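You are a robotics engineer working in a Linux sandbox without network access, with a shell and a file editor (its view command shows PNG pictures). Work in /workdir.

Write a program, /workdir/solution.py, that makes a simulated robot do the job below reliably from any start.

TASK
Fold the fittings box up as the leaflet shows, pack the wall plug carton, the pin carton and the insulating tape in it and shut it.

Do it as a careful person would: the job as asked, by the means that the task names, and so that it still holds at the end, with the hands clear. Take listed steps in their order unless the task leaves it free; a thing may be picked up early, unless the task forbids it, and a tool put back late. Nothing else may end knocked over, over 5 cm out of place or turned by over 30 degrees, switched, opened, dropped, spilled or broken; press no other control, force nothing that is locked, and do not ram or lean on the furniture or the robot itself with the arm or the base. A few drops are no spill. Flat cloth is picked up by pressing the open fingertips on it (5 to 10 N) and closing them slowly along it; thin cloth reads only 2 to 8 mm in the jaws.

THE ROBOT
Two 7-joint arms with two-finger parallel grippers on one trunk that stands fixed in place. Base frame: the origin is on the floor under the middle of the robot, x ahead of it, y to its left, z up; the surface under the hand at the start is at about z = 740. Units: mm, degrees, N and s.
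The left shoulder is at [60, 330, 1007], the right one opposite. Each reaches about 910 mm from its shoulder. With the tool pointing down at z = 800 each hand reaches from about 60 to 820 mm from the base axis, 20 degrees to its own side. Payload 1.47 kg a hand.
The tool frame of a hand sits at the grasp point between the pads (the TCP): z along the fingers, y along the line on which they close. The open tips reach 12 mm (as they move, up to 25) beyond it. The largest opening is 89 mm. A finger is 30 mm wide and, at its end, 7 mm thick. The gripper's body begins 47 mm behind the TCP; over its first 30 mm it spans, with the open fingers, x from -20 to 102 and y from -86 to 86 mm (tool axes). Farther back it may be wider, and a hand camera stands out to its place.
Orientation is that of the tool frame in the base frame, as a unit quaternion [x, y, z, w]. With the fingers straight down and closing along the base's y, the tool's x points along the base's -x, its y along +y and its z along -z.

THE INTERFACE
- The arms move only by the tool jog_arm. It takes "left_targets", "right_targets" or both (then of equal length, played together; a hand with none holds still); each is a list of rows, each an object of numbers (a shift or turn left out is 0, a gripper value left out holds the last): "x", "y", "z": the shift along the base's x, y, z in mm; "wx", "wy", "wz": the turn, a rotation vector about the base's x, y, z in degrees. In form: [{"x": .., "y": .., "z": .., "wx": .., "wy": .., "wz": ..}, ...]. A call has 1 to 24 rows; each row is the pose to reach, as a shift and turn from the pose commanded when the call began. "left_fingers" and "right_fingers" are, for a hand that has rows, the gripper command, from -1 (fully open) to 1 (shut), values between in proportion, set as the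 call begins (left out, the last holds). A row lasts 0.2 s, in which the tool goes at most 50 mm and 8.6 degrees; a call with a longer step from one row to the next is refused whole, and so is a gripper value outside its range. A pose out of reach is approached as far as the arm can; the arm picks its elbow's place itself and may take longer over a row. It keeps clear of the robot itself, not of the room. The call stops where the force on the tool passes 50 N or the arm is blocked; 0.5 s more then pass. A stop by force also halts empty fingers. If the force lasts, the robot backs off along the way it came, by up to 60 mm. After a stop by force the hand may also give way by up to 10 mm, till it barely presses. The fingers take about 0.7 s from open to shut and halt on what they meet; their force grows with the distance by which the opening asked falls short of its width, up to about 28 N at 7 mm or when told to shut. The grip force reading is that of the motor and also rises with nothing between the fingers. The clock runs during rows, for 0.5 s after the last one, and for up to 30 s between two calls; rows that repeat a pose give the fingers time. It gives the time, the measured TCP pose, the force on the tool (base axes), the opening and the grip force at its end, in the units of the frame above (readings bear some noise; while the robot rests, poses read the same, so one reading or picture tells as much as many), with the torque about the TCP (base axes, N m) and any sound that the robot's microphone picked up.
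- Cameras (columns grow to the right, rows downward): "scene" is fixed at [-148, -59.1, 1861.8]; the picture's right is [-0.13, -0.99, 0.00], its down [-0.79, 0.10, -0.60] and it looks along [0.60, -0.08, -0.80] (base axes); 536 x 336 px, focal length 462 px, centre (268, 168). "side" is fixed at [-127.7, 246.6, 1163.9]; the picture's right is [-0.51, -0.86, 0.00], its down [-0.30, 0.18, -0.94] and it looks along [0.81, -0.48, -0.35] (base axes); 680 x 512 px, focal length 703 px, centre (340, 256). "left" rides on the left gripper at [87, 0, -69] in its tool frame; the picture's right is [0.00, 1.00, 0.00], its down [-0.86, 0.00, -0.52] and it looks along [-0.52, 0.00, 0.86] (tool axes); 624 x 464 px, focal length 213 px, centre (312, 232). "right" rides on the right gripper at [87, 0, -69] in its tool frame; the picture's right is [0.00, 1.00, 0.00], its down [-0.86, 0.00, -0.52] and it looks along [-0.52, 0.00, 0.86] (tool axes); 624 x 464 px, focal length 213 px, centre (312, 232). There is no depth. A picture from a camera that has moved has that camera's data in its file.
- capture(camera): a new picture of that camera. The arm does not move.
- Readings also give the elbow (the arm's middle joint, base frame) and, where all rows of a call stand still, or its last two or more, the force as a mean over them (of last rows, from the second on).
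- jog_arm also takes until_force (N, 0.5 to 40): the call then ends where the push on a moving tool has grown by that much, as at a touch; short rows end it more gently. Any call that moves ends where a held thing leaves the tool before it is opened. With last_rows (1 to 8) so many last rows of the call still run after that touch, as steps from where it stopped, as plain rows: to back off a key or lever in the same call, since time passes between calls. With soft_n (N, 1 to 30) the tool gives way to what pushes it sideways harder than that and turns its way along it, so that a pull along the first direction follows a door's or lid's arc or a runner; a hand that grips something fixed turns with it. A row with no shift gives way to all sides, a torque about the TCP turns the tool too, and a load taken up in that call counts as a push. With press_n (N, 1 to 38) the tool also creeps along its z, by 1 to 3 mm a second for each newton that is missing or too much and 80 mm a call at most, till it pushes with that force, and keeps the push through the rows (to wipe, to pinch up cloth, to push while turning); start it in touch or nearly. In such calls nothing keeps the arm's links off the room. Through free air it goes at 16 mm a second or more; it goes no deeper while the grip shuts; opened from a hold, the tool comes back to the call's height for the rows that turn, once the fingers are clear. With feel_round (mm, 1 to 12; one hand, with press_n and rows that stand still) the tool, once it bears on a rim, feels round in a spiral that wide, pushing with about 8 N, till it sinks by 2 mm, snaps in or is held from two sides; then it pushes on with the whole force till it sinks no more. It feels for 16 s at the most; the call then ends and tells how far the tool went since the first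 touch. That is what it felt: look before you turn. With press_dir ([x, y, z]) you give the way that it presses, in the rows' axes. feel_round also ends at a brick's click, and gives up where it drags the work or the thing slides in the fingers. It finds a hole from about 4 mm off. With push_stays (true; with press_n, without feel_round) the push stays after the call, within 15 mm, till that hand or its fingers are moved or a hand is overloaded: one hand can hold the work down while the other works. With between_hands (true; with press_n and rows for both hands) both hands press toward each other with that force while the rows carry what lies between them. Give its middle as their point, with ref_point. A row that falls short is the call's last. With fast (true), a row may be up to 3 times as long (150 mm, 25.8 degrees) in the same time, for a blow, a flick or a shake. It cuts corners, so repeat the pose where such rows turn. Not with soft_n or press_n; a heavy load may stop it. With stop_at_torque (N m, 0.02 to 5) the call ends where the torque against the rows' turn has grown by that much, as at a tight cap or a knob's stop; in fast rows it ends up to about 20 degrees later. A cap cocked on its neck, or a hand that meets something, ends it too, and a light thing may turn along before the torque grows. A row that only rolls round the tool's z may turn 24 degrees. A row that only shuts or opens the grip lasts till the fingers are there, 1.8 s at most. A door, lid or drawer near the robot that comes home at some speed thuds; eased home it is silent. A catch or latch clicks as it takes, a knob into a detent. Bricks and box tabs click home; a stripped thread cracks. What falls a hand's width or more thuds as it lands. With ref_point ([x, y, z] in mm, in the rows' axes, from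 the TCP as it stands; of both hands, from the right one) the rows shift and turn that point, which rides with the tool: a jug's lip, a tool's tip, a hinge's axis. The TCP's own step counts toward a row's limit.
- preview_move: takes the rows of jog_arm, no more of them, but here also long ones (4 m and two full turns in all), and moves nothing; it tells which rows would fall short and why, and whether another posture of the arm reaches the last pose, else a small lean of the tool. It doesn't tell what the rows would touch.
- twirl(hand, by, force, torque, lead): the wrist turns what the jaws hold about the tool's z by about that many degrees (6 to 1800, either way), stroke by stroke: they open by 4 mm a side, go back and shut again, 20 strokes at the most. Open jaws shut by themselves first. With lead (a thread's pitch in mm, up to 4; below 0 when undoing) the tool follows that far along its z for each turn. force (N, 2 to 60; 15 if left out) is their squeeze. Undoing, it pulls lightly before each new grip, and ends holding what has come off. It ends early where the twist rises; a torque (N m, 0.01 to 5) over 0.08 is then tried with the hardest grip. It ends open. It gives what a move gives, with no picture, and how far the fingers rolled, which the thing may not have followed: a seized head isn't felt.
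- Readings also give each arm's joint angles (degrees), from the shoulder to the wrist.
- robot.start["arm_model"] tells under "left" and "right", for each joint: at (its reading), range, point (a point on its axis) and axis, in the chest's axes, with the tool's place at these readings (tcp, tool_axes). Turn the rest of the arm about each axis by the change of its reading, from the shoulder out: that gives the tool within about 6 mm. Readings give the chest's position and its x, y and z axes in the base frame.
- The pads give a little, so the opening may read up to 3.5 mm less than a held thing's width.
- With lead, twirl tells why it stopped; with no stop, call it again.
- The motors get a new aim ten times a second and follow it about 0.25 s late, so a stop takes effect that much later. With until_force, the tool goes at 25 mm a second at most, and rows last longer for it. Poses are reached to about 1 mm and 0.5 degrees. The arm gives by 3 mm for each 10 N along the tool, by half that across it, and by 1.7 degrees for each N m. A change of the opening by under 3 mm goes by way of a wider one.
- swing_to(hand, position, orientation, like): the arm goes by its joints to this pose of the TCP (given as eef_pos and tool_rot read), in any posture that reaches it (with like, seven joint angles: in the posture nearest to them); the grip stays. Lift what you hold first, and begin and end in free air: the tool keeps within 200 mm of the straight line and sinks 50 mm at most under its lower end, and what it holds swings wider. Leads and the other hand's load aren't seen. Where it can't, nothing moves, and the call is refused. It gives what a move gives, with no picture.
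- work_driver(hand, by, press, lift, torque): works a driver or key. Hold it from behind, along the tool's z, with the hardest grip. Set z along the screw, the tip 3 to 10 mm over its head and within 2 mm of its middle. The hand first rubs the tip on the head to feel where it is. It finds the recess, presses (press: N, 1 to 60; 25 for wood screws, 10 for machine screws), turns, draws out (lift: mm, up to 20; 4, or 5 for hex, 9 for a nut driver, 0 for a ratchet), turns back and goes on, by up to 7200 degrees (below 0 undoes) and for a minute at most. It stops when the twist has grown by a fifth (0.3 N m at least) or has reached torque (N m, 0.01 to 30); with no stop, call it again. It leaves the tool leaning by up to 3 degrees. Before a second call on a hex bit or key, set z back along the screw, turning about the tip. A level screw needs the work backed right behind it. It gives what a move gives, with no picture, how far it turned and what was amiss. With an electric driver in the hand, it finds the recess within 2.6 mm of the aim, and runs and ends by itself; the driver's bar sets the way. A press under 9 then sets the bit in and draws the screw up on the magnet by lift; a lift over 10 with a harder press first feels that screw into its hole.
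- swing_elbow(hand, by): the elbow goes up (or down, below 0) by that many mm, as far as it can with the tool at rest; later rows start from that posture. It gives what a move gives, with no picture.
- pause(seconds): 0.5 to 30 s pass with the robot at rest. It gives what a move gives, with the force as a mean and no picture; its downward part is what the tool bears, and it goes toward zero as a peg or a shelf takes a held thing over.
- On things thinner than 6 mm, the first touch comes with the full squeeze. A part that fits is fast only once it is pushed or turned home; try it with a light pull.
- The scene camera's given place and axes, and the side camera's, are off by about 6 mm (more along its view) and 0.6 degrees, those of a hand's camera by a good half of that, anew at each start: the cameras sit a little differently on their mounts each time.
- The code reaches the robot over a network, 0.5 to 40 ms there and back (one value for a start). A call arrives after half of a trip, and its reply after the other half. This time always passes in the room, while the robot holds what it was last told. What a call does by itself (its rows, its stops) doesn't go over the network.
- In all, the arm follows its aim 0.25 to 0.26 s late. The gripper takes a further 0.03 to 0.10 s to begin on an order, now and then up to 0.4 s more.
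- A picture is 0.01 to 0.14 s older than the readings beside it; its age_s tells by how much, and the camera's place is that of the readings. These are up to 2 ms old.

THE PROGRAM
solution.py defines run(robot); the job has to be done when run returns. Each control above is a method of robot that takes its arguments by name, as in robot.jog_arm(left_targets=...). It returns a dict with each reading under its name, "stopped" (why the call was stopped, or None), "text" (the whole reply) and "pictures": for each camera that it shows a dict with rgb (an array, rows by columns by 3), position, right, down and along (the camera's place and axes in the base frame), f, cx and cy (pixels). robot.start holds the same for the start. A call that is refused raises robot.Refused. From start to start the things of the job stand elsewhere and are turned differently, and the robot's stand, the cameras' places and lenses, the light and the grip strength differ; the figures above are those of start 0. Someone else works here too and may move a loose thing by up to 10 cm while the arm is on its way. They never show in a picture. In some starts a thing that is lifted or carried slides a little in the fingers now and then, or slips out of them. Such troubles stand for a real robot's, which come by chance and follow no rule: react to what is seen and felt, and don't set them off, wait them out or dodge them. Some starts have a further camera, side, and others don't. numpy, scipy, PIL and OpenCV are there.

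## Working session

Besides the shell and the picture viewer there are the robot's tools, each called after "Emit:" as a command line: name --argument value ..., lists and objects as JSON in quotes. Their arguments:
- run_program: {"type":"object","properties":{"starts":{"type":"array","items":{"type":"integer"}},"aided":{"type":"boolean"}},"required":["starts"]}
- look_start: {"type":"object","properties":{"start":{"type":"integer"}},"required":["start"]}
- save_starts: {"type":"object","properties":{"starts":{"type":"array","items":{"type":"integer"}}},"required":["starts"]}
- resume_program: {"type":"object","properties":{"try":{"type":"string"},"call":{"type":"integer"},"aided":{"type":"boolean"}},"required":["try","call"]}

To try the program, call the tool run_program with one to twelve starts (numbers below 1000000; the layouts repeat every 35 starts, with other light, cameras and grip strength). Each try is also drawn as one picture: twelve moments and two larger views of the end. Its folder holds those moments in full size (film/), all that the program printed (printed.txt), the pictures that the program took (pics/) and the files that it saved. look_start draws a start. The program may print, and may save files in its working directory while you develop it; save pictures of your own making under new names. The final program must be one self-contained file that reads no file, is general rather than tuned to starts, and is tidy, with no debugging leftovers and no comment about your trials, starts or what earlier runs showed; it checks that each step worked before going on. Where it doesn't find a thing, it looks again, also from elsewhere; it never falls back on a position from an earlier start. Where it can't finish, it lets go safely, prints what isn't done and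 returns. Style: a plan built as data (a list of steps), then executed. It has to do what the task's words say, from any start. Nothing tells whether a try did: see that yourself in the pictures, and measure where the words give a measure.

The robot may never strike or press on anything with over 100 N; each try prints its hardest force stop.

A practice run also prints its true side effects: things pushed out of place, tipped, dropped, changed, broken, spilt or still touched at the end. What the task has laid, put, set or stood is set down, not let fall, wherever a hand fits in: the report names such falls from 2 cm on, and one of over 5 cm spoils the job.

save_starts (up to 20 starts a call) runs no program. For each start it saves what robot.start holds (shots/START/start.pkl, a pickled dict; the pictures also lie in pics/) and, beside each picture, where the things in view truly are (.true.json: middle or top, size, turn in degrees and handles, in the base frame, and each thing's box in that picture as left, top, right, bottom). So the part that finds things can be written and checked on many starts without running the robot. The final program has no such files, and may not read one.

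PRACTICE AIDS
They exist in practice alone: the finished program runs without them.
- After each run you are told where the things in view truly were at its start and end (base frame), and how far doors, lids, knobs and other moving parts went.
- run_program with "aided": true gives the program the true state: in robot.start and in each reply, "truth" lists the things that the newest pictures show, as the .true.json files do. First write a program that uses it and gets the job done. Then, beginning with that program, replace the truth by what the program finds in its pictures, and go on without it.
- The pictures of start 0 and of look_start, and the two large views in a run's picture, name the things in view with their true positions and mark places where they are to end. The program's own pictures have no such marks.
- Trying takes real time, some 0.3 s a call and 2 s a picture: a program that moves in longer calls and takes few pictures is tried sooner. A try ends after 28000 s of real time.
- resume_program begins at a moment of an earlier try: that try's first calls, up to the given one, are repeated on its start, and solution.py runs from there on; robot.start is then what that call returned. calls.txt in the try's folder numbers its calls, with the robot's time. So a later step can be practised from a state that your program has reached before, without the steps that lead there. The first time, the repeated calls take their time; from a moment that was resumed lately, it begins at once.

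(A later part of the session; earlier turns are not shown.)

View /workdir/w/a.png

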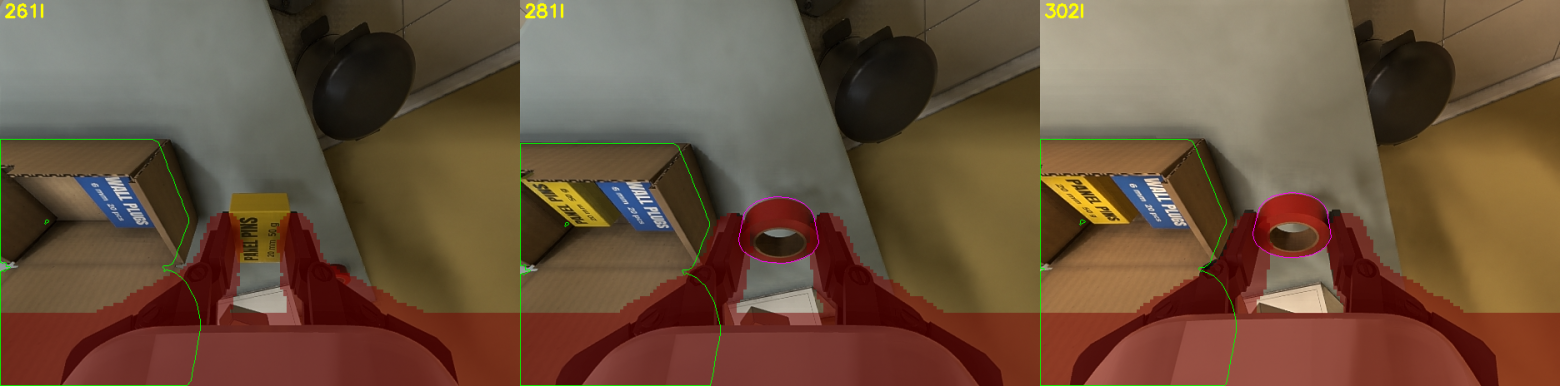

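```bash
cd /workdir; wc -l w/p?.py; cat w/mk.sh
```

```text
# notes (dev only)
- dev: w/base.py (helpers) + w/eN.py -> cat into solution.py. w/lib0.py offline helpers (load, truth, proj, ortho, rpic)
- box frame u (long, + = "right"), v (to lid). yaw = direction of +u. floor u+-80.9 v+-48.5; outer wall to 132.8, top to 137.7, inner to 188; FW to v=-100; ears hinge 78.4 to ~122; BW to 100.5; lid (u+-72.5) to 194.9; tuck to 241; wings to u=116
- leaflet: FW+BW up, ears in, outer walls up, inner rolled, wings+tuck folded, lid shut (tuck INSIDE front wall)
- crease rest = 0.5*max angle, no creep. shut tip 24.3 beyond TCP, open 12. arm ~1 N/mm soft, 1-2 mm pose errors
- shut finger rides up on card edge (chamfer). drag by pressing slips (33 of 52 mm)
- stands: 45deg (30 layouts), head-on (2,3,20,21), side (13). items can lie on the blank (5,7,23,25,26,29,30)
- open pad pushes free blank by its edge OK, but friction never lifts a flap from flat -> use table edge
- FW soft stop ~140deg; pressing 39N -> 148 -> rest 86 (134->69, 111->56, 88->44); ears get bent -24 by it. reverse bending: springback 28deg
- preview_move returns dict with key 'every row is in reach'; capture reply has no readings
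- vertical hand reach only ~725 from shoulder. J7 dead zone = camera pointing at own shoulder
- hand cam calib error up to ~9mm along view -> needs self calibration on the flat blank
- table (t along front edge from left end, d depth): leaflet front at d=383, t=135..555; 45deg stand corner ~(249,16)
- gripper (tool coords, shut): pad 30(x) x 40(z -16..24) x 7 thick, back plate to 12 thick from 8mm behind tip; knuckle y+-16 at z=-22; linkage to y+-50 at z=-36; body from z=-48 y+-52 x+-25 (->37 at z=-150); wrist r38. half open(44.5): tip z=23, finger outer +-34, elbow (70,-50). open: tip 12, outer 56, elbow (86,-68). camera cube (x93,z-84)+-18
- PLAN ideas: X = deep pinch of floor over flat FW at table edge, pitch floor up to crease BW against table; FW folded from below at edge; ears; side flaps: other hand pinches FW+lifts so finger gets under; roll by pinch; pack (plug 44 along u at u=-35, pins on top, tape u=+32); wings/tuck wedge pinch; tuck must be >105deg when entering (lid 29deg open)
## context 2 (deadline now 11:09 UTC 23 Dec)
PLAN v2: drag; R deep pinch; BW overfold over the TABLE EDGE (floor vertical, hinge 33 below top); R re-pinch FW only, pitch 90 = holder;
 L: left ears, left flap roll + squeeze (keeps pinch = holder); R: right ears, right roll; pack; wings/tuck/lid
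  165 w/p1.py
  238 w/p2.py
  366 w/p3.py
  908 w/p4.py
 1677 total
#!/bin/bash
# mk.sh final | mk.sh [LAST [RUN FIRST]]
cd /workdir
cat w/p1.py w/p2.py w/p3.py w/p4.py > solution.py
if [ "$1" != final ]; then
L=${1:-$(python3 -c "import solution;print(len(solution.PLAN)-1)")}
if [ -n "$2" ]; then R=$(basename $(ls -d runs/$2* | head -1))
 echo "RESUME, FIRST, LAST, GIVE_UP = '$R', $3, $L, False" >> solution.py; python3 -c "import pickle;print('$R','call',pickle.load(open('runs/$R/state_$3.pkl','rb'))['rig']['n'] if $3 else 0)"
else echo "RESUME, FIRST, LAST, GIVE_UP = None, 0, $L, False" >> solution.py; fi
cat w/dev2.py >> solution.py; fi
python3 -m py_compile solution.py
```

```bash
cd /workdir; cat w/p1.py w/p2.py
```

```text
import itertools
import math
from dataclasses import dataclass

import cv2
import numpy as np
from scipy.optimize import least_squares
from scipy.spatial import cKDTree
from scipy.spatial.transform import Rotation

X, Y, Z = np.eye(3)
HANDS = ('left', 'right')
OTHER = {'left': 'right', 'right': 'left'}
SIDE = {'left': -1, 'right': 1}
TIP = 24.3          # the shut fingertips' reach beyond the TCP
WRIST = (0, 0, -247)    # in the tool's axes
WIDE = 88.8         # the largest opening
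TOP = 740.0         # the table top's height


class Failed(Exception):
    """A step did not work."""


# ---------------------------------------------------------------- poses

def vec(*values):
    return np.array(values, float)


def unit(v):
    return np.asarray(v, float) / np.linalg.norm(v)


def cos_sin(degrees):
    return math.cos(math.radians(degrees)), math.sin(math.radians(degrees))


def rot(axis, degrees):
    return cv2.Rodrigues(unit(axis) * math.radians(degrees))[0]


def aim(fingers, camera):
    """The tool's axes from the way the fingers point and the side its camera is on."""
    z = unit(fingers)
    x = unit(camera - z * (camera @ z))
    return np.column_stack([x, np.cross(z, x), z])


def lean(toward, tilt, camera):
    """Fingers down, the camera at one bearing, the wrist then tilted toward another."""
    c, s = cos_sin(toward)
    return rot((-s, c, 0), tilt) @ aim(-Z, vec(*cos_sin(camera), 0))


class Pose:
    """A place and a turn. `a * b` chains poses, `a(points)` maps points, `a + d` shifts."""

    def __init__(self, p=(0, 0, 0), R=None):
        self.p = np.array(p, float)
        self.R = np.eye(3) if R is None else R

    def __mul__(self, other):
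        return Pose(self.p + self.R @ other.p, self.R @ other.R)

    def __call__(self, *point):
        return self.p + np.asarray(point[0] if len(point) == 1 else point, float) @ self.R.T

    def __add__(self, shift):
        return Pose(self.p + shift, self.R)

    def inv(self):
        return Pose(-self.R.T @ self.p, self.R.T)

    @property
    def yaw(self):
        return bearing_of(self.R[:, 0])


def flat(x, y, yaw, z=0.0):
    return Pose((x, y, z), rot(Z, yaw))


def about(point, axis, degrees):
    R = rot(axis, degrees)
    return Pose(point - R @ np.asarray(point, float), R)


def reach_of(width):
    return np.interp(width, (0, WIDE / 2, WIDE), (TIP, TIP - 1.3, 12))


def tip(point, R, width=0.0, finger=0):
    """The TCP pose that puts the fingertips' middle (or that of the +y or -y finger) at a point."""
    return Pose(point - reach_of(width) * R[:, 2] - finger * width / 2 * R[:, 1], R)


def sided(pose, side):
    """A pose meant for the box's left side, mirrored if it is wanted on the right."""
    if side == 'left':
        return pose
    M = np.diag([-1.0, 1, 1])
    return Pose(M @ pose.p, M @ pose.R @ np.diag([1.0, -1, 1]))


def turn_between(a, b):
    return Rotation.from_matrix(b.R @ a.R.T).as_rotvec()


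def gap(a, b):
    return np.linalg.norm(a.p - b.p), math.degrees(np.linalg.norm(turn_between(a, b)))


def mix(a, b, t):
    return Pose(a.p + (b.p - a.p) * t, Rotation.from_rotvec(turn_between(a, b) * t).as_matrix() @ a.R)


def steps_between(a, b, step, turn):
    far, angle = gap(a, b)
    return max(1, math.ceil(max(far / step, angle / turn) - 1e-6))


def along(way, step=25, turn=8):
    """A way's poses with enough others between them."""
    return [mix(a, b, k / n) for a, b in zip(way, way[1:]) for n in [steps_between(a, b, step, turn)] for k in range(n)] + way[-1:]


def wrapped(degrees):
    return (degrees + 180) % 360 - 180


def grid(*axes):
    return np.stack(np.meshgrid(*axes, indexing='ij'), -1)


def bearing_of(v):
    return math.degrees(math.atan2(v[1], v[0]))


def cheapest(options, further, limit=math.inf):
    """The best (penalty, choice) option under a limit, once the penalties from `further(choice, margin)` are added."""
    best = limit, None
    for cost, choice in sorted(options, key=lambda option: option[0]):
        extras = further(choice, best[0] - cost)
        while cost < best[0]:
            extra = next(extras, None)
            if extra is None:
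                best = cost, choice
            else:
                cost += extra
    return best


def best_few(options, count):
    return sorted(options, key=lambda option: option[0])[:count]


def box_distance(points, low, high):
    return np.linalg.norm(np.maximum(np.maximum(low - points, points - high), 0), axis=-1)


def room_between(balls, solid):
    """The least gap between some balls (middle and radius) and a block (pose, low corner, high corner)."""
    pose, low, high = solid
    return (box_distance(pose.inv()(balls[:, :3]), low, high) - balls[:, 3]).min()

# ---------------------------------------------------------------- arms

class Arm:
    """One arm's kinematics, for many postures (rows of joint angles) at a time."""

    HAND = np.array([(*WRIST, 55), (0, 0, -190, 45), (0, 0, -140, 48), (0, -24, -105, 32), (0, 24, -105, 32),
                     (0, -24, -75, 30), (0, 24, -75, 30), (93, 0, -84, 28), (0, 0, 0, 20)], float)
    RADII = np.r_[[55] * 4, [48] * 4, 70, HAND[:, 3]]
    LINKS = 11          # so many of the balls belong to the arm and wrist, the rest to the hand

    def __init__(self, model, chest):
        self.zero, self.limits = np.radians(model['at']), np.radians(model['range'])
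        self.points, self.axes = chest(model['point']), np.array([chest.R @ unit(a) for a in model['axis']])
        self.tool = chest * Pose(model['tcp'], np.array(model['tool_axes']).T)
        self.shoulder = self.points[1]
        self.cross = [np.cross(np.eye(3), a) for a in self.axes]

    def chain(self, q):
        R, t = np.tile(np.eye(3), (len(q), 1, 1)), np.zeros((len(q), 3))
        points, axes = [], []
        for i, K in enumerate(self.cross):
            points.append(R @ self.points[i] + t)
            axes.append(R @ self.axes[i])
            d = (q[:, i] - self.zero[i])[:, None, None]
            R = R @ (np.eye(3) + np.sin(d) * K + (1 - np.cos(d)) * (K @ K))
            t = points[-1] - R @ self.points[i]
        return R @ self.tool.p + t, R @ self.tool.R, np.stack(points, 1), np.stack(axes, 1)

    def follow(self, q, goal, rounds=4, stride=0.25):
        """The least joint motion toward a pose, as the robot makes it, and the miss in mm."""
        for k in range(rounds + 1):
            p, R, points, axes = self.chain(q)
            miss = np.c_[(goal.p - p) / 200, Rotation.from_matrix(goal.R @ R.transpose(0, 2, 1)).as_rotvec()]
            if k == rounds:
                return q, 200 * np.linalg.norm(miss, axis=1)
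            Jt = np.concatenate([np.cross(axes, p[:, None] - points) / 200, axes], 2)
            dq = (Jt @ np.linalg.solve(Jt.transpose(0, 2, 1) @ Jt + 0.001 * np.eye(6), miss[..., None]))[..., 0]
            q = q + dq * np.minimum(1, stride / (np.abs(dq).max(1, keepdims=True) + 1e-9))

    def postures(self, pose):
        """A spread of postures that reach a pose."""
        bearing = bearing_of(pose(WRIST) - self.shoulder) * self.axes[0, 2]
        seeds = [(bearing - 0.8 * swing, lift, swing, 115, fore, bend, roll) for swing in range(-100, 101, 25)
                 for lift in (-25, 35) for fore, bend in ((0, 70), (90, 50), (-90, 50), (0, -50)) for roll in (-90, 90)]
        q, miss = self.follow(np.radians(seeds), pose, 30, 0.4)
        q = (q + math.pi) % math.tau - math.pi
        q = q[(miss < 1) & (self.leeway(q) > 4)]
        return q[np.unique(np.round(q / 0.25), axis=0, return_index=True)[1]]

    @staticmethod
    def fingers(width):
        """Balls (middle and radius, in the tool's axes) round the fingers and their links."""
        y, z = width / 2, reach_of(width)
        knuckle, bend = vec(y + 9, z - 46), vec(*(np.interp(width, (0, WIDE), r) for r in ((48, 82), (-36, -68))))
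        balls = [(x, y + 5, z - back, 11) for x in (-8, 8) for back in (7, 20, 33)]
        balls += [(x, *(knuckle + (bend - knuckle) * t), 13) for x in (-7, 7) for t in (0, 0.25, 0.5, 0.75, 1)]
        return np.vstack([balls, balls * vec(1, -1, 1, 1)])

    def stretch(self, pose):
        return np.linalg.norm(pose(WRIST) - self.shoulder)

    def leeway(self, q):
        return np.degrees(np.minimum(q - self.limits[:, 0], self.limits[:, 1] - q)).min(1)

    def balls(self, q):
        """The middles of the balls that stand for the arm and the hand."""
        p, R, points, axes = self.chain(q)
        shoulder, elbow, wrist = points[:, 1], points[:, 3], points[:, 5]
        forearm = axes[:, 4] * np.sign(np.sum(axes[:, 4] * (wrist - elbow), 1, keepdims=True))
        links = [shoulder + (elbow - shoulder) * t for t in (0, 0.33, 0.66, 1)] + [wrist - forearm * d for d in (270, 200, 135, 70, 0)]
        return np.concatenate([np.stack(links, 1), p[:, None] + self.HAND[:, :3] @ R.transpose(0, 2, 1)], 1)


class Rig:
    """The robot's two arms: moves by absolute poses, and postures chosen for the work ahead."""

    def __init__(self, robot):
        self.robot, self.last = robot, robot.start
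        chest = Pose(robot.start['chest position'], np.array(robot.start['chest axes']).T)
        self.arm = {h: Arm(robot.start['arm_model'][h], chest) for h in HANDS}
        self.aimed = {h: self.at(h) for h in HANDS}
        self.solids = {}        # name: (pose, low corner, high corner) of what the arms must clear
        self.card = {}          # the same for the box, which they may pass more closely
        self.clicks = 0

    def call(self, control, **arguments):
        reply = getattr(self.robot, control)(**arguments)
        if 'time' in reply:
            self.last = reply
            self.clicks += 'click' in reply['text']
        return reply

    def at(self, hand):
        return Pose(self.last[hand + '_eef_pos'], Rotation.from_quat(self.last[hand + '_tool_rot']).as_matrix())

    def joints(self, hand):
        return np.radians([self.last[hand + '_joint angles']])

    def force(self, hand):
        return np.array(self.last.get(hand + '_mean force', self.last[hand + '_ft_force']))

    def width(self, hand):
        return self.last[hand + '_gripper_width']

    def picture(self, camera):
        return self.call('capture', camera=camera)['pictures'][camera]

    def bulk(self):
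        """Balls (middle and radius) round all of both arms, fingers included."""
        balls = []
        for hand, arm in self.arm.items():
            fingers = arm.fingers(self.width(hand))
            balls += [np.c_[arm.balls(self.joints(hand))[0], arm.RADII + 6][:-1], np.c_[self.at(hand)(fingers[:, :3]), fingers[:, 3]]]
        return np.vstack(balls)

    def wait(self, seconds):
        self.call('pause', seconds=seconds)

    def move(self, ways, widths=None, step=40.0, turn=8.0, **options):
        """Takes the hands through their poses together. Returns why it was stopped, if it was."""
        ways = {h: [way] if isinstance(way, Pose) else list(way) for h, way in ways.items()}
        goals = [{h: way[min(i, len(way) - 1)] for h, way in ways.items()} for i in range(max(map(len, ways.values())))]
        options.update({h + '_fingers': float(np.clip(1 - 2 * w / WIDE, -1, 1)) for h, w in (widths or {}).items()})
        for _ in range(40):
            rows, before = [], self.aimed
            for goal in goals:
                n = max(steps_between(before[h], goal[h], step, turn) for h in ways)
                rows += [{h: mix(before[h], goal[h], k / n) for h in ways} for k in range(1, n + 1)]
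                before = goal
            rows, goals = rows[:24], rows[24:]
            for h in ways:
                shifts = (np.r_[row[h].p - self.aimed[h].p, np.degrees(turn_between(self.aimed[h], row[h]))] for row in rows)
                options[h + '_targets'] = [dict(zip(('x', 'y', 'z', 'wx', 'wy', 'wz'), map(float, s))) for s in shifts]
            held = {h: self.width(h) for h in ways if not widths}
            stopped = self.call('jog_arm', **options)['stopped']
            if stopped:
                self.wait(0.5)
                self.aimed.update({h: self.at(h) for h in ways})
                if 'left the tool' not in stopped or any(self.width(h) < width - 15 for h, width in held.items()):
                    return stopped
                off = [sum(far + 3 * angle for far, angle in (gap(self.aimed[h], row[h]) for h in ways)) for row in rows]
                goals = rows[min(int(np.argmin(off)) + 1, len(rows) - 1):] + goals
                continue
            self.aimed.update(rows[-1])
            for h in ways:
                far, angle = gap(self.at(h), self.aimed[h])
                if max(far, angle) > 5 + np.linalg.norm(self.force(h)):
                    self.aimed[h] = self.at(h)
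                    return f'the {h} arm fell short by {far:.0f} mm and {angle:.0f} degrees'
            if not goals:
                return None
        return 'stopped again and again'

    def both(self, ways, widths=None, **options):
        stopped = self.move(ways, widths, **options)
        if stopped:
            raise Failed(stopped)

    def go(self, hand, way, width=None, **options):
        self.both({hand: way}, None if width is None else {hand: width}, **options)

    def grip(self, hand, width):
        self.go(hand, self.aimed[hand], width)

    def let_go(self, hand, width):
        self.move({hand: self.aimed[hand]}, {hand: width})
        self.aimed[hand] = self.at(hand)

    def crowding(self, hand, q, beside=None, whole=False):
        """A penalty for each posture whose links (or hand too) come near the room or the other arm."""
        arm, other = self.arm[hand], self.arm[OTHER[hand]]
        n = None if whole else arm.LINKS
        balls, radii = arm.balls(q)[:, :n], arm.RADII[:n]
        theirs = other.balls(self.joints(OTHER[hand]) if beside is None else beside[None])[0]
        room = (np.linalg.norm(balls[:, :, None] - theirs, axis=3) - other.RADII).min(2)
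        for solids, allowance in ((self.solids, 0), (self.card, 15)):
            for pose, low, high in solids.values():
                room = np.minimum(room, box_distance(pose.inv()(balls), low, high) + allowance)
        room[:, 7:] = np.minimum(room[:, 7:], box_distance(balls[:, 7:] - arm.shoulder, vec(-50, -50, -300), vec(50, 50, 50)))
        return np.maximum(0, 50 - (room - radii).min(1)) ** 2 / 25

    def rate(self, hand, q, way, beside=None):
        """How badly each posture would fare along a way, and the posture in which it would end."""
        arm = self.arm[hand]
        worst = np.zeros((4, len(q)))
        askew = 12 * np.abs(q[:, 1] * np.sin(q[:, 2])) + 8 * (np.abs(q[:, 2]) > 2) + 20 * np.maximum(0, -0.6 - q[:, 1] * np.cos(q[:, 2]))
        askew += 70 * (q[:, 5] < -0.4)
        for a, b in zip(way, way[1:] + way[-1:]):
            n = steps_between(a, b, 48, 8)
            far, angle = gap(a, b)
            for k in range(1, n + 1):
                before, (q, miss) = q, arm.follow(q, mix(a, b, k / n), 3)
                speed = np.degrees(np.abs(q - before)).max(1) * 8 / max(angle / n, far / n / 6, 2)
                worst = np.maximum(worst, [30 * np.maximum(0, miss - 1.5), np.maximum(0, 22 - arm.leeway(q)) ** 2 / 8,
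                                           np.maximum(0, speed - 14) ** 2 / 15, self.crowding(hand, q, beside)])
        return worst.sum(0) + askew + 40 * (q[:, 5] < -0.4), q

    def ease(self, hand, way, beside=None):
        """How badly the best posture would fare along a way; `beside` is a posture of the other arm."""
        q = self.arm[hand].postures(way[0])
        return min(self.rate(hand, q, way, beside)[0].min(), 500) if len(q) else 500

    def ranked_postures(self, hand, way, partner):
        """The best postures in which to begin a way, and their penalties, the swing into them included."""
        arm, now = self.arm[hand], self.joints(hand)
        q = np.vstack([arm.postures(way[0]), arm.follow(now, way[0], 20)[0]])
        floor = min(self.at(hand).p[2], way[0].p[2]) - 25
        swing = np.zeros(len(q))
        for t in np.linspace(0.1, 0.9, 9):
            between = now + (q - now) * t
            p = arm.chain(between)[0]
            astray = np.linalg.norm(p - mix(self.at(hand), way[0], t).p, axis=1)
            swing = np.maximum(swing, self.crowding(hand, between, whole=True) + np.maximum(0, floor - p[:, 2]) + np.maximum(0, astray - 130))
        cost, ends = self.rate(hand, q, way)
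        cost += swing + 2 * np.abs(q - now).max(1)
        best = np.argsort(cost)[:8]
        cost = cost[best] + [sum(self.ease(OTHER[hand], theirs, ends[i]) for theirs in partner) / max(len(partner), 1) for i in best]
        return q[best[np.argsort(cost)]], np.sort(cost)

    def enter(self, hand, way, partner=()):
        """Swings the arm through free air to the first pose of a way, in a posture that suits all of it
        and leaves room for the ways that the other arm is to go next."""
        postures, costs = self.ranked_postures(hand, way, partner)
        for q, cost in zip(postures, costs):
            if cost > min(costs[0] + 60, 400):
                break
            try:
                stopped = self.call('swing_to', hand=hand, position=way[0].p.tolist(), like=np.degrees(q).tolist(),
                                    orientation=Rotation.from_matrix(way[0].R).as_quat().tolist())['stopped']
            except self.robot.Refused:
                continue
            self.aimed[hand] = self.at(hand) if stopped else way[0]
            if stopped:
                raise Failed(stopped)
            return
        raise Failed(f'the {hand} arm finds no way to its work')
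```

```bash
cd /workdir; cat w/p3.py
```

```text
# ---------------------------------------------------------------- the box and the things

def mirrored(half):
    return half + [(-u, v) for u, v in half[::-1]]


def blank_panels():
    """Each panel's parent, a point of its crease, the crease's direction and the outline.

    The box's axes are u along its length (to its right), v toward the lid and z up.
    """
    panels = {
        'floor': (None, None, None, mirrored([(80.9, -48.6), (80.9, 48.3)])),
        'front': ('floor', (0, -48.6), -X, mirrored([(78.4, -48.6), (78.4, -100), (10, -100), (7, -93), (1, -90)])),
        'back': ('floor', (0, 48.3), X, mirrored([(78.4, 48.3), (78.4, 100.5)])),
        'lid': ('back', (0, 100.5), X, mirrored([(72.5, 100.5), (72.5, 194.9)])),
        'tuck': ('lid', (0, 194.9), X, mirrored([(68, 194.9), (67.5, 222), (65, 231.5), (58.5, 238.5), (49, 241)])),
    }
    for side, sign in SIDE.items():
        for name, parent, outline in (
                ('front ear', 'front', [(78.4, -51), (118, -51), (122, -56), (122, -83), (101, -98), (78.4, -98.5)]),
                ('back ear', 'back', [(78.4, 51), (118, 51), (122, 56), (122, 83), (101, 98), (78.4, 98.5)]),
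                ('outer', 'floor', [(80.9, -49), (132.8, -49), (132.8, 49), (80.9, 49)]),
                ('ridge', side + ' outer', [(132.8, -46.5), (137.7, -46.5), (137.7, 46.5), (132.8, 46.5)]),
                ('inner', side + ' ridge', [(137.7, -46.5), (187, -43.5), (187, 43.5), (137.7, 46.5)]),
                ('wing', 'lid', [(72.5, 103), (85, 107), (97, 116), (108, 129), (116, 145), (116, 177), (72.5, 193)])):
            panels[f'{side} {name}'] = (parent, (sign * outline[0][0], 0), -sign * Y, [(sign * u, v) for u, v in outline])
    return panels


def rim_of(outline):
    """Points all round an outline, and the outward direction at each."""
    corners = np.c_[outline, np.ones(len(outline))]
    rim = []
    for a, b in zip(corners, np.roll(corners, -1, 0)):
        out, count = unit(np.cross(b - a, Z)), math.ceil(np.linalg.norm(b - a) / 6)
        rim += [(a + (b - a) * (k + 0.5) / count, out * np.sign(out @ (a - corners.mean(0)))) for k in range(count)]
    return np.array(rim).transpose(1, 0, 2)


PANELS = blank_panels()
RIMS = {name: rim_of(panel[3]) for name, panel in PANELS.items()}
CREASES = list(PANELS)[1:]


class Box:
    """Where the box stands, and the angle of each crease."""

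    def __init__(self, pose, folds=None):
        self.pose, self.folds = pose, dict.fromkeys(CREASES, 0.0) | (folds or {})

    def rims(self):
        """Each panel's rim points and outward directions, in the box's axes."""
        poses = {}
        for name, (parent, point, axis, _) in PANELS.items():
            poses[name] = poses[parent] * about(vec(*point, 1), axis, self.folds[name]) if parent else Pose()
        return [(poses[name](points), out @ poses[name].R.T) for name, (points, out) in RIMS.items()]


def shifted(pose, x, y, yaw):
    return flat(pose.p[0] + x, pose.p[1] + y, pose.yaw + yaw, pose.p[2])


class Thing:
    """Something to pack: a carton, or a roll if it is as long as it is wide."""

    def __init__(self, size, colour, slot):
        self.size, self.colour, self.slot = size, colour, vec(*slot)
        self.round = size[0] == size[1]
        outline = [cos_sin(a) for a in range(0, 360, 15)] if self.round else itertools.product((-1, 1), repeat=2)
        self.corners = np.array([(x / 2, y / 2, z) for x, y in outline for z in (0, 1)]) * size
        self.radius = np.linalg.norm(self.corners[0, :2])

    def solid(self, place):
        return place, self.corners.min(0), self.corners.max(0)


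THINGS = {
    'wall plug carton': Thing((70, 44, 18), lambda red, blue: np.minimum((blue - red) / 0.28, blue / 0.15), (-29, 3, 2)),
    'pin carton': Thing((60, 36, 17), lambda red, blue: (blue + 1.6 * red) / -0.32, (31, 3, 2)),
    'insulating tape': Thing((52, 52, 17), lambda red, blue: np.minimum(red / 0.3, (red + 1.6 * blue) / 0.2), (-22, 10, 20)),
}


# ---------------------------------------------------------------- seeing

def sample(image, pixels):
    """An image's values at some pixels; nan outside it."""
    flat_pixels = pixels.reshape(-1, pixels.shape[-2], 2).astype(np.float32)
    values = cv2.remap(image.astype(np.float32), flat_pixels, None, cv2.INTER_LINEAR, borderValue=math.nan)
    return values.reshape(pixels.shape[:-1])


def steepest(profiles, spacing):
    """Where each profile falls most, from its middle, and by how much; near falls count for more."""
    fall = profiles[:, :-4] - profiles[:, 4:]
    at = (np.arange(fall.shape[1]) - (fall.shape[1] - 1) / 2) * spacing
    best = np.nan_to_num(fall * (1 - 0.4 * np.abs(at) / at[-1])).argmax(1)
    near = np.abs(at - at[best, None]) <= 3 * spacing
    height = np.nan_to_num(fall[np.arange(len(fall)), best])
    weight = np.clip(np.nan_to_num(fall) - 0.5 * height[:, None], 0, None) * near + 1e-9
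    return weight @ at / weight.sum(1), np.where(np.isnan(np.where(near, fall, 0)).any(1), 0, height)


class View:
    """A hand camera's picture as colours relative to the table's; nan where an arm is in the way."""

    def __init__(self, hand, picture, bulk, offsets, tints):
        self.hand, self.offsets, self.f = hand, offsets, picture['f']
        self.mount = Pose(picture['position'], np.column_stack([picture[k] for k in ('right', 'down', 'along')]))
        self.centre = vec(picture['cx'], picture['cy']) - 0.5
        light = np.log(cv2.GaussianBlur(np.ascontiguousarray(picture['rgb']), (0, 0), 0.8).astype(np.float32) + 4)
        colours = np.dstack([light[..., 0] - light[..., 1], light[..., 2] - light[..., 1], light[..., 1]])
        self.glare = light.max(2) > math.log(244)
        hidden = self.covered(bulk, *colours.shape[:2])
        if hand not in tints:
            tints[hand] = self.table_tint(colours[~hidden][::7])
        colours[hidden] = np.nan
        self.red, self.blue, self.light = (colours - tints[hand]).transpose(2, 0, 1)
        self.warmth = self.red - self.blue + 0.15 * np.clip(self.light, -0.8, 0.3)
        self.bare = np.where(hidden, np.nan, (np.abs(self.warmth) < 0.085) & (self.light > -0.8))
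        plain = np.clip((0.3 - np.abs(self.red + self.blue)) / 0.1, 0, 1) * np.clip((self.light + 1.6) / 0.4, 0, 1)
        self.card = np.clip(self.warmth / 0.45, 0, 1) * plain
        self.evidence = np.nan_to_num(np.where(self.warmth > 0.33, plain, -1.0 * (self.warmth > -0.2)))[::2, ::2]

    def covered(self, bulk, height, width):
        pixels = grid(np.arange(1.5, height, 4), np.arange(1.5, width, 4))[..., ::-1]
        rays = np.dstack([(pixels - self.centre) / self.f, np.ones(pixels.shape[:2])])
        middles = self.mount.inv()(bulk[:, :3])
        clear = np.sum(middles ** 2, 1) - bulk[:, 3] ** 2
        hit = (rays / np.linalg.norm(rays, axis=2, keepdims=True) @ middles[clear > 0].T > np.sqrt(clear[clear > 0])).any(2)
        hit |= rays[..., 1] > 0.68
        return cv2.resize(hit.astype(np.uint8), (width, height), interpolation=cv2.INTER_NEAREST) > 0

    @staticmethod
    def table_tint(colours):
        """The table is the least red of the large, lit surfaces."""
        lit = colours[(colours[:, 2] > np.median(colours[:, 2]) - 0.5) & (colours[:, 1] - colours[:, 0] < 0.6)]
        tint = np.median(lit[lit[:, 0] < np.percentile(lit[:, 0], 10)], 0)
        for _ in range(4):
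            tint = np.median(lit[np.linalg.norm(lit[:, :2] - tint[:2], axis=1) < 0.07], 0)
        return tint

    def camera(self):
        offset = self.offsets[self.hand]
        return self.mount * Pose(offset[:3], cv2.Rodrigues(np.radians(offset[3:]))[0])

    def project(self, points):
        """Pixels and depths; what lies behind the camera lands outside the picture."""
        local = self.camera().inv()(points)
        depth = local[..., 2:]
        return np.where(depth > 12, self.centre + self.f * local[..., :2] / np.maximum(depth, 12), -9999), depth[..., 0]

    def at_height(self, pixel, z):
        camera = self.camera()
        ray = camera.R @ np.r_[(pixel - self.centre) / self.f, 1]
        return camera.p + ray * (z - camera.p[2]) / min(ray[2], -1e-3)

    def silhouette(self, pose, rims, scale=1.0):
        mask = np.zeros([math.ceil(n * scale) for n in self.card.shape], np.uint8)
        pixels, depth = self.project(pose(np.vstack([points for points, _ in rims])))
        cuts = np.cumsum([len(points) for points, _ in rims])[:-1]
        for outline, ahead in zip(np.split(np.int32(pixels * scale * 8), cuts), np.split(depth > 12, cuts)):
            if ahead.sum() > 2:
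                cv2.fillPoly(mask, [outline[ahead]], 1, shift=3)
        return mask

    def support(self, pose, rims):
        """How much card, less how much else, shows where the box would be."""
        return float(self.evidence[self.silhouette(pose, rims, 0.5) > 0].sum())

    def edges(self, box, reach):
        """For the rim points on the box's outline: their numbers, normals, the edges seen and how surely."""
        rims = box.rims()
        points, out = (np.vstack(part) for part in zip(*rims))
        pixels, depth = self.project(box.pose(points))
        onward = self.project(box.pose(points + np.vstack([np.roll(p, -1, 0) - np.roll(p, 1, 0) for p, _ in rims]) / 50))[0] - pixels
        normals = onward[:, ::-1] * (1, -1) / (np.linalg.norm(onward, axis=1, keepdims=True) + 1e-9)
        outward = np.sum(normals * (self.project(box.pose(points + out))[0] - pixels), 1, keepdims=True)
        normals *= np.sign(outward)
        across = sample(self.silhouette(box.pose, rims), pixels[:, None] + normals[:, None] * vec(-2.5, 2.5, 5)[:, None])
        index = np.flatnonzero((across[:, 0] > 0.5) & (across[:, 1:].sum(1) < 0.5) & (np.abs(outward[:, 0]) * depth > 0.15 * self.f))
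        index = index[~np.isnan(sample(self.card, pixels[None])[0, index])]
        if len(index) == 0:
            return index, normals[index], pixels[index], depth[index]
        profiles = sample(self.card, pixels[index, None] + normals[index, None] * np.arange(-reach - 2, reach + 2.1, 0.75)[:, None])
        shift, fall = steepest(profiles, 0.75)
        sureness = np.clip((fall - 0.2) / 0.3, 0, 1) / np.hypot(0.6, 0.8 * self.f / depth[index])
        return index, normals[index], pixels[index] + normals[index] * shift[:, None], sureness

    def rim_seen(self, box, name):
        """How much more edge than plain surface shows along a panel's rim, where no other rim runs."""
        rims = {key: self.project(box.pose(points)) for key, (points, _) in zip(PANELS, box.rims())}
        pixels = rims.pop(name)[0]
        taken = np.zeros(self.light.shape, np.uint8)
        for key, (outline, depth) in rims.items():
            if np.sum(depth > 12) > 2 and PANELS[key][0] != name:
                cv2.polylines(taken, [np.int32(outline[depth > 12])], True, 1, 7)
        onward = np.roll(pixels, -1, 0) - np.roll(pixels, 1, 0)
        normals = onward[:, ::-1] * (1, -1) / (np.linalg.norm(onward, axis=1, keepdims=True) + 1e-9)
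        across = pixels[:, None] + normals[:, None] * np.arange(-3, 3.1)[:, None]
        contrast = sum(np.abs(profile[:, 3:] - profile[:, :-3]) for profile in (sample(self.light, across), sample(self.warmth, across))).max(1)
        return np.nansum((np.clip(contrast / 0.25, 0, 1) - 0.55)[sample(taken, pixels[None])[0] == 0])

    def patches(self, thing):
        """The convex outlines of the patches of a thing's colour: drawn tightly, loosely, and with glare counted in."""
        likeness = np.nan_to_num(thing.colour(self.red, self.blue)) * (self.light > -2)
        foreign = np.any([other.colour(self.red, self.blue) > 1 for other in THINGS.values() if other is not thing], 0)
        for mask, share in ((likeness > 1, 0.08), (likeness > 0.4, 0.08), ((likeness > 0.4) | self.glare, 0.02)):
            mask = cv2.morphologyEx(np.uint8(mask), cv2.MORPH_CLOSE, np.ones((5, 5)))
            for contour in cv2.findContours(mask, cv2.RETR_EXTERNAL, cv2.CHAIN_APPROX_NONE)[0]:
                x, y, width, height = cv2.boundingRect(contour)
                frame = np.s_[y:y + height, x:x + width]
                if np.mean(likeness[frame] > 1) > share + 0.3 * np.mean(foreign[frame]):
                    yield cv2.convexHull(contour)[:, 0]

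    def thing(self, thing, z, where):
        """How badly a thing whose foot is at height z is seen, and its pose; `where` vets places."""
        blind = cv2.dilate(np.uint8(np.isnan(self.light)), np.ones((5, 5)), borderValue=1)
        ways = np.array([cos_sin(a) for a in range(0, 360, 10)]).T
        found = []
        for hull in self.patches(thing):
            middle = self.at_height(hull.mean(0), z + thing.size[2] / 2)
            scale = self.project(middle)[1] / self.f
            extremes = hull[(hull @ ways).argmax(0)]
            free = blind[extremes[:, 1], extremes[:, 0]] == 0
            if not 0.2 < cv2.contourArea(hull) * scale ** 2 / thing.size[0] / thing.size[1] < 3 or free.mean() < 0.6 or not where(middle):
                continue

            def misfit(x):
                corners = self.project(flat(*x, z)(thing.corners))[0]
                return ((corners @ ways).max(0) - (hull @ ways).max(0) - 1)[free] * scale

            fit = min((least_squares(misfit, [*middle[:2], yaw], loss='soft_l1', max_nfev=15) for yaw in (10, 55, 100, 145)),
                      key=lambda fit: fit.cost)
            error = np.abs(fit.fun).mean()
            if error < 2.5 + scale:
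                found.append((error + 2 * scale + 8 * (1 - free.mean()), flat(*fit.x, z)))
        return min(found, key=lambda pair: pair[0], default=(math.inf, None))


class Eyes:
    """Finds the box, the things and the table in the hand cameras' pictures."""

    def __init__(self, rig):
        self.rig, self.tints = rig, {}
        self.offsets = {hand: np.zeros(6) for hand in HANDS}    # each camera's true place on its mount

    def view(self, hand, picture=None):
        return View(hand, picture or self.rig.picture(hand), self.rig.bulk(), self.offsets, self.tints)

    def fit(self, views, box, spread, calibrate=False, fixed=False):
        """Fits the box's outline to the edges seen. Returns the box and the share of its outline found."""
        hands = sorted({view.hand for view in views}) if calibrate else []
        prior = np.r_[0, 0, 0, list(box.folds.values()), np.zeros(6 * len(hands))]
        slack = np.r_[[0.1] * 3 if fixed else (20, 20, 8), [spread.get(name, spread['others']) for name in CREASES], [3, 3, 5, 0.4, 0.4, 0.4] * len(hands)]

        def model(x):
            self.offsets.update(zip(hands, x[3 + len(CREASES):].reshape(-1, 6)))
            return Box(shifted(box.pose, *x[:3]), dict(zip(CREASES, x[3:])))

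        def misses(x):
            guess = model(x)
            points = guess.pose(np.vstack([points for points, _ in guess.rims()]))
            return np.concatenate([np.sum((view.project(points[index])[0] - seen) * normals, 1) * sureness
                                   for view, (index, normals, seen, sureness) in zip(views, edges)])

        x = prior.astype(float)
        for reach in (12, 12, 9, 6, 4.5, 3, 3):
            edges = [view.edges(model(x), reach) for view in views]
            miss = misses(x)
            J = np.column_stack([(misses(x + step) - miss) / 0.01 for step in 0.01 * np.eye(len(x))])
            change = np.zeros(len(x))
            for _ in range(6):
                weight = 0.25 / (1 + ((miss + J @ change) * 3 / reach) ** 2)
                change = -np.linalg.solve(J.T * weight @ J + np.diag(slack ** -2), J.T * weight @ miss + (x - prior) / slack ** 2)
            x = x + change
        good = (np.abs(misses(x)) < 1.5) & (np.concatenate([e[3] for e in edges]) > 0)
        return model(x), good.sum() / max(len(good), 40)

    @staticmethod
    def search(views, box, span, turns):
        """The pose near the box's own in which it would cover most of the card that is seen."""
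        rims = box.rims()

        def support(pose):
            return sum(view.support(pose, rims) for view in views)

        shifts = np.arange(-span, span + 1, 30)
        starts = sorted((shifted(box.pose, *move) for move in itertools.product(shifts, shifts, turns)), key=support)[-4:]
        for step in (20, 20, 12, 12, 7, 4):
            moves = list(itertools.product((0, -step, step), (0, -step, step), (0, -step / 2, step / 2)))
            starts = [max((shifted(pose, *move) for move in moves), key=support) for pose in starts]
        return Box(max(starts, key=support), box.folds)

    @staticmethod
    def likeliest(views, box, name, angles):
        """How well a panel's rim shows at the best of some angles of its crease, and that angle."""
        return max((sum(view.rim_seen(Box(box.pose, box.folds | {name: angle}), name) for view in views), angle) for angle in angles)

    def folded(self, views, box, name):
        """Whether a panel looks folded square, rather than standing farther open."""
        return self.likeliest(views, box, name, range(85, 111, 5))[0] + 2 > self.likeliest(views, box, name, range(0, 71, 5))[0]

    @staticmethod
    def from_above(views, points, layer):
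        """The mean over the views of one of their layers, at points of the table's plane."""
        values = []
        for view in views:
            pixels, depth = view.project(points)
            values.append(np.where(depth < 900, sample(layer(view), pixels), np.nan))
        return np.nansum(values, 0) / np.maximum(np.isfinite(values).sum(0), 1)

    def blank(self, views):
        """The flat blank, wherever it lies in the pictures, or None."""
        points = grid(np.arange(200, 1000, 8.0), np.arange(-700, 700, 8.0), [TOP])[:, :, 0]
        card = self.from_above(views, points, lambda view: 0 * view.card + (view.card > 0.8) * (view.light > -0.7))
        bare = self.from_above(views, points, lambda view: view.bare)
        middle = points[np.unravel_index((cv2.blur(card, (25, 25)) * (cv2.blur(bare, (61, 61)) > 0.1)).argmax(), card.shape)]
        guess = self.search(views, Box(flat(*middle[:2], 0, TOP)), 60, range(0, 360, 20))
        box, found = self.fit(views, guess, {'others': 0.5})
        return box if found > 0.35 else None

    def table(self, views, blank):
        """A frame on the table's edge that the blank faces, at its left end: t along it, d away from it."""
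        points = blank(grid(np.arange(-800, 800, 5.0), np.arange(-500, 700, 5.0), [0])[:, :, 0])
        bare = cv2.morphologyEx(np.uint8(self.from_above(views, points, lambda view: view.bare) > 0.45), cv2.MORPH_OPEN, np.ones((5, 5)))
        points = points[bare > 0]

        def sharpest_rise(frame, axis):
            counts, at = np.histogram(frame.inv()(points)[:, axis], np.arange(-800, 30, 5.0))
            rise = np.convolve(counts, [1] * 4 + [-1] * 4, 'valid')
            return rise.max(), at[rise.argmax() + 4]

        frame = max((shifted(blank, 0, 0, turn) for turn in range(-50, 51)), key=lambda frame: sharpest_rise(frame, 1)[0] + sharpest_rise(frame, 0)[0])
        frame = frame * flat(sharpest_rise(frame, 0)[1], sharpest_rise(frame, 1)[1], 0)
        over = [view for view in views if frame.inv()(view.mount.p)[1] > 0] or views
        t = np.arange(30, 800, 8.0)
        for reach in (20, 10):
            points = frame(grid(t, np.arange(-reach, reach + 0.1, 1.5), [0])[:, :, 0])
            marks = []
            for view in over:
                pixels, depth = view.project(points)
                d, fall = steepest(sample(np.clip(view.warmth, 0, 0.2), pixels), 1.5)
                marks.append(np.c_[t, d, fall * 3000 / np.maximum(depth[:, 0], 250) * (fall > 0.04) * (depth[:, 0] < 600)])
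            place, d, weight = np.vstack(marks).T
            offset, slope = least_squares(lambda x: (x[0] + x[1] * place / 1000 - d) * weight, [0, 0], loss='cauchy').x
            frame = frame * flat(0, offset, math.degrees(slope / 1000))
        return frame

    def stand(self, views, table):
        """Where the leaflet's foot begins: t of its left end and d of its front."""
        points = grid(np.arange(0, 700, 5.0), np.arange(150, 600, 5.0), [0])[:, :, 0]
        white = self.from_above(views, table(points), lambda view: np.where(
            np.isnan(view.light), np.nan, (np.abs(view.warmth - 0.2) < 0.11) & (view.light > -0.25)))
        white = cv2.morphologyEx(np.uint8(white > 0.55), cv2.MORPH_OPEN, np.ones((5, 2)))
        rows = np.flatnonzero(white.sum(0) > 20)
        if len(rows) == 0:
            return None
        return points[np.flatnonzero(white[:, rows[0]:rows[0] + 5].sum(1) > 1)[0], rows[0], :2]

    @staticmethod
    def thing(views, thing, z, where):
        return min((view.thing(thing, z, where) for view in views), key=lambda pair: pair[0])[1]
```

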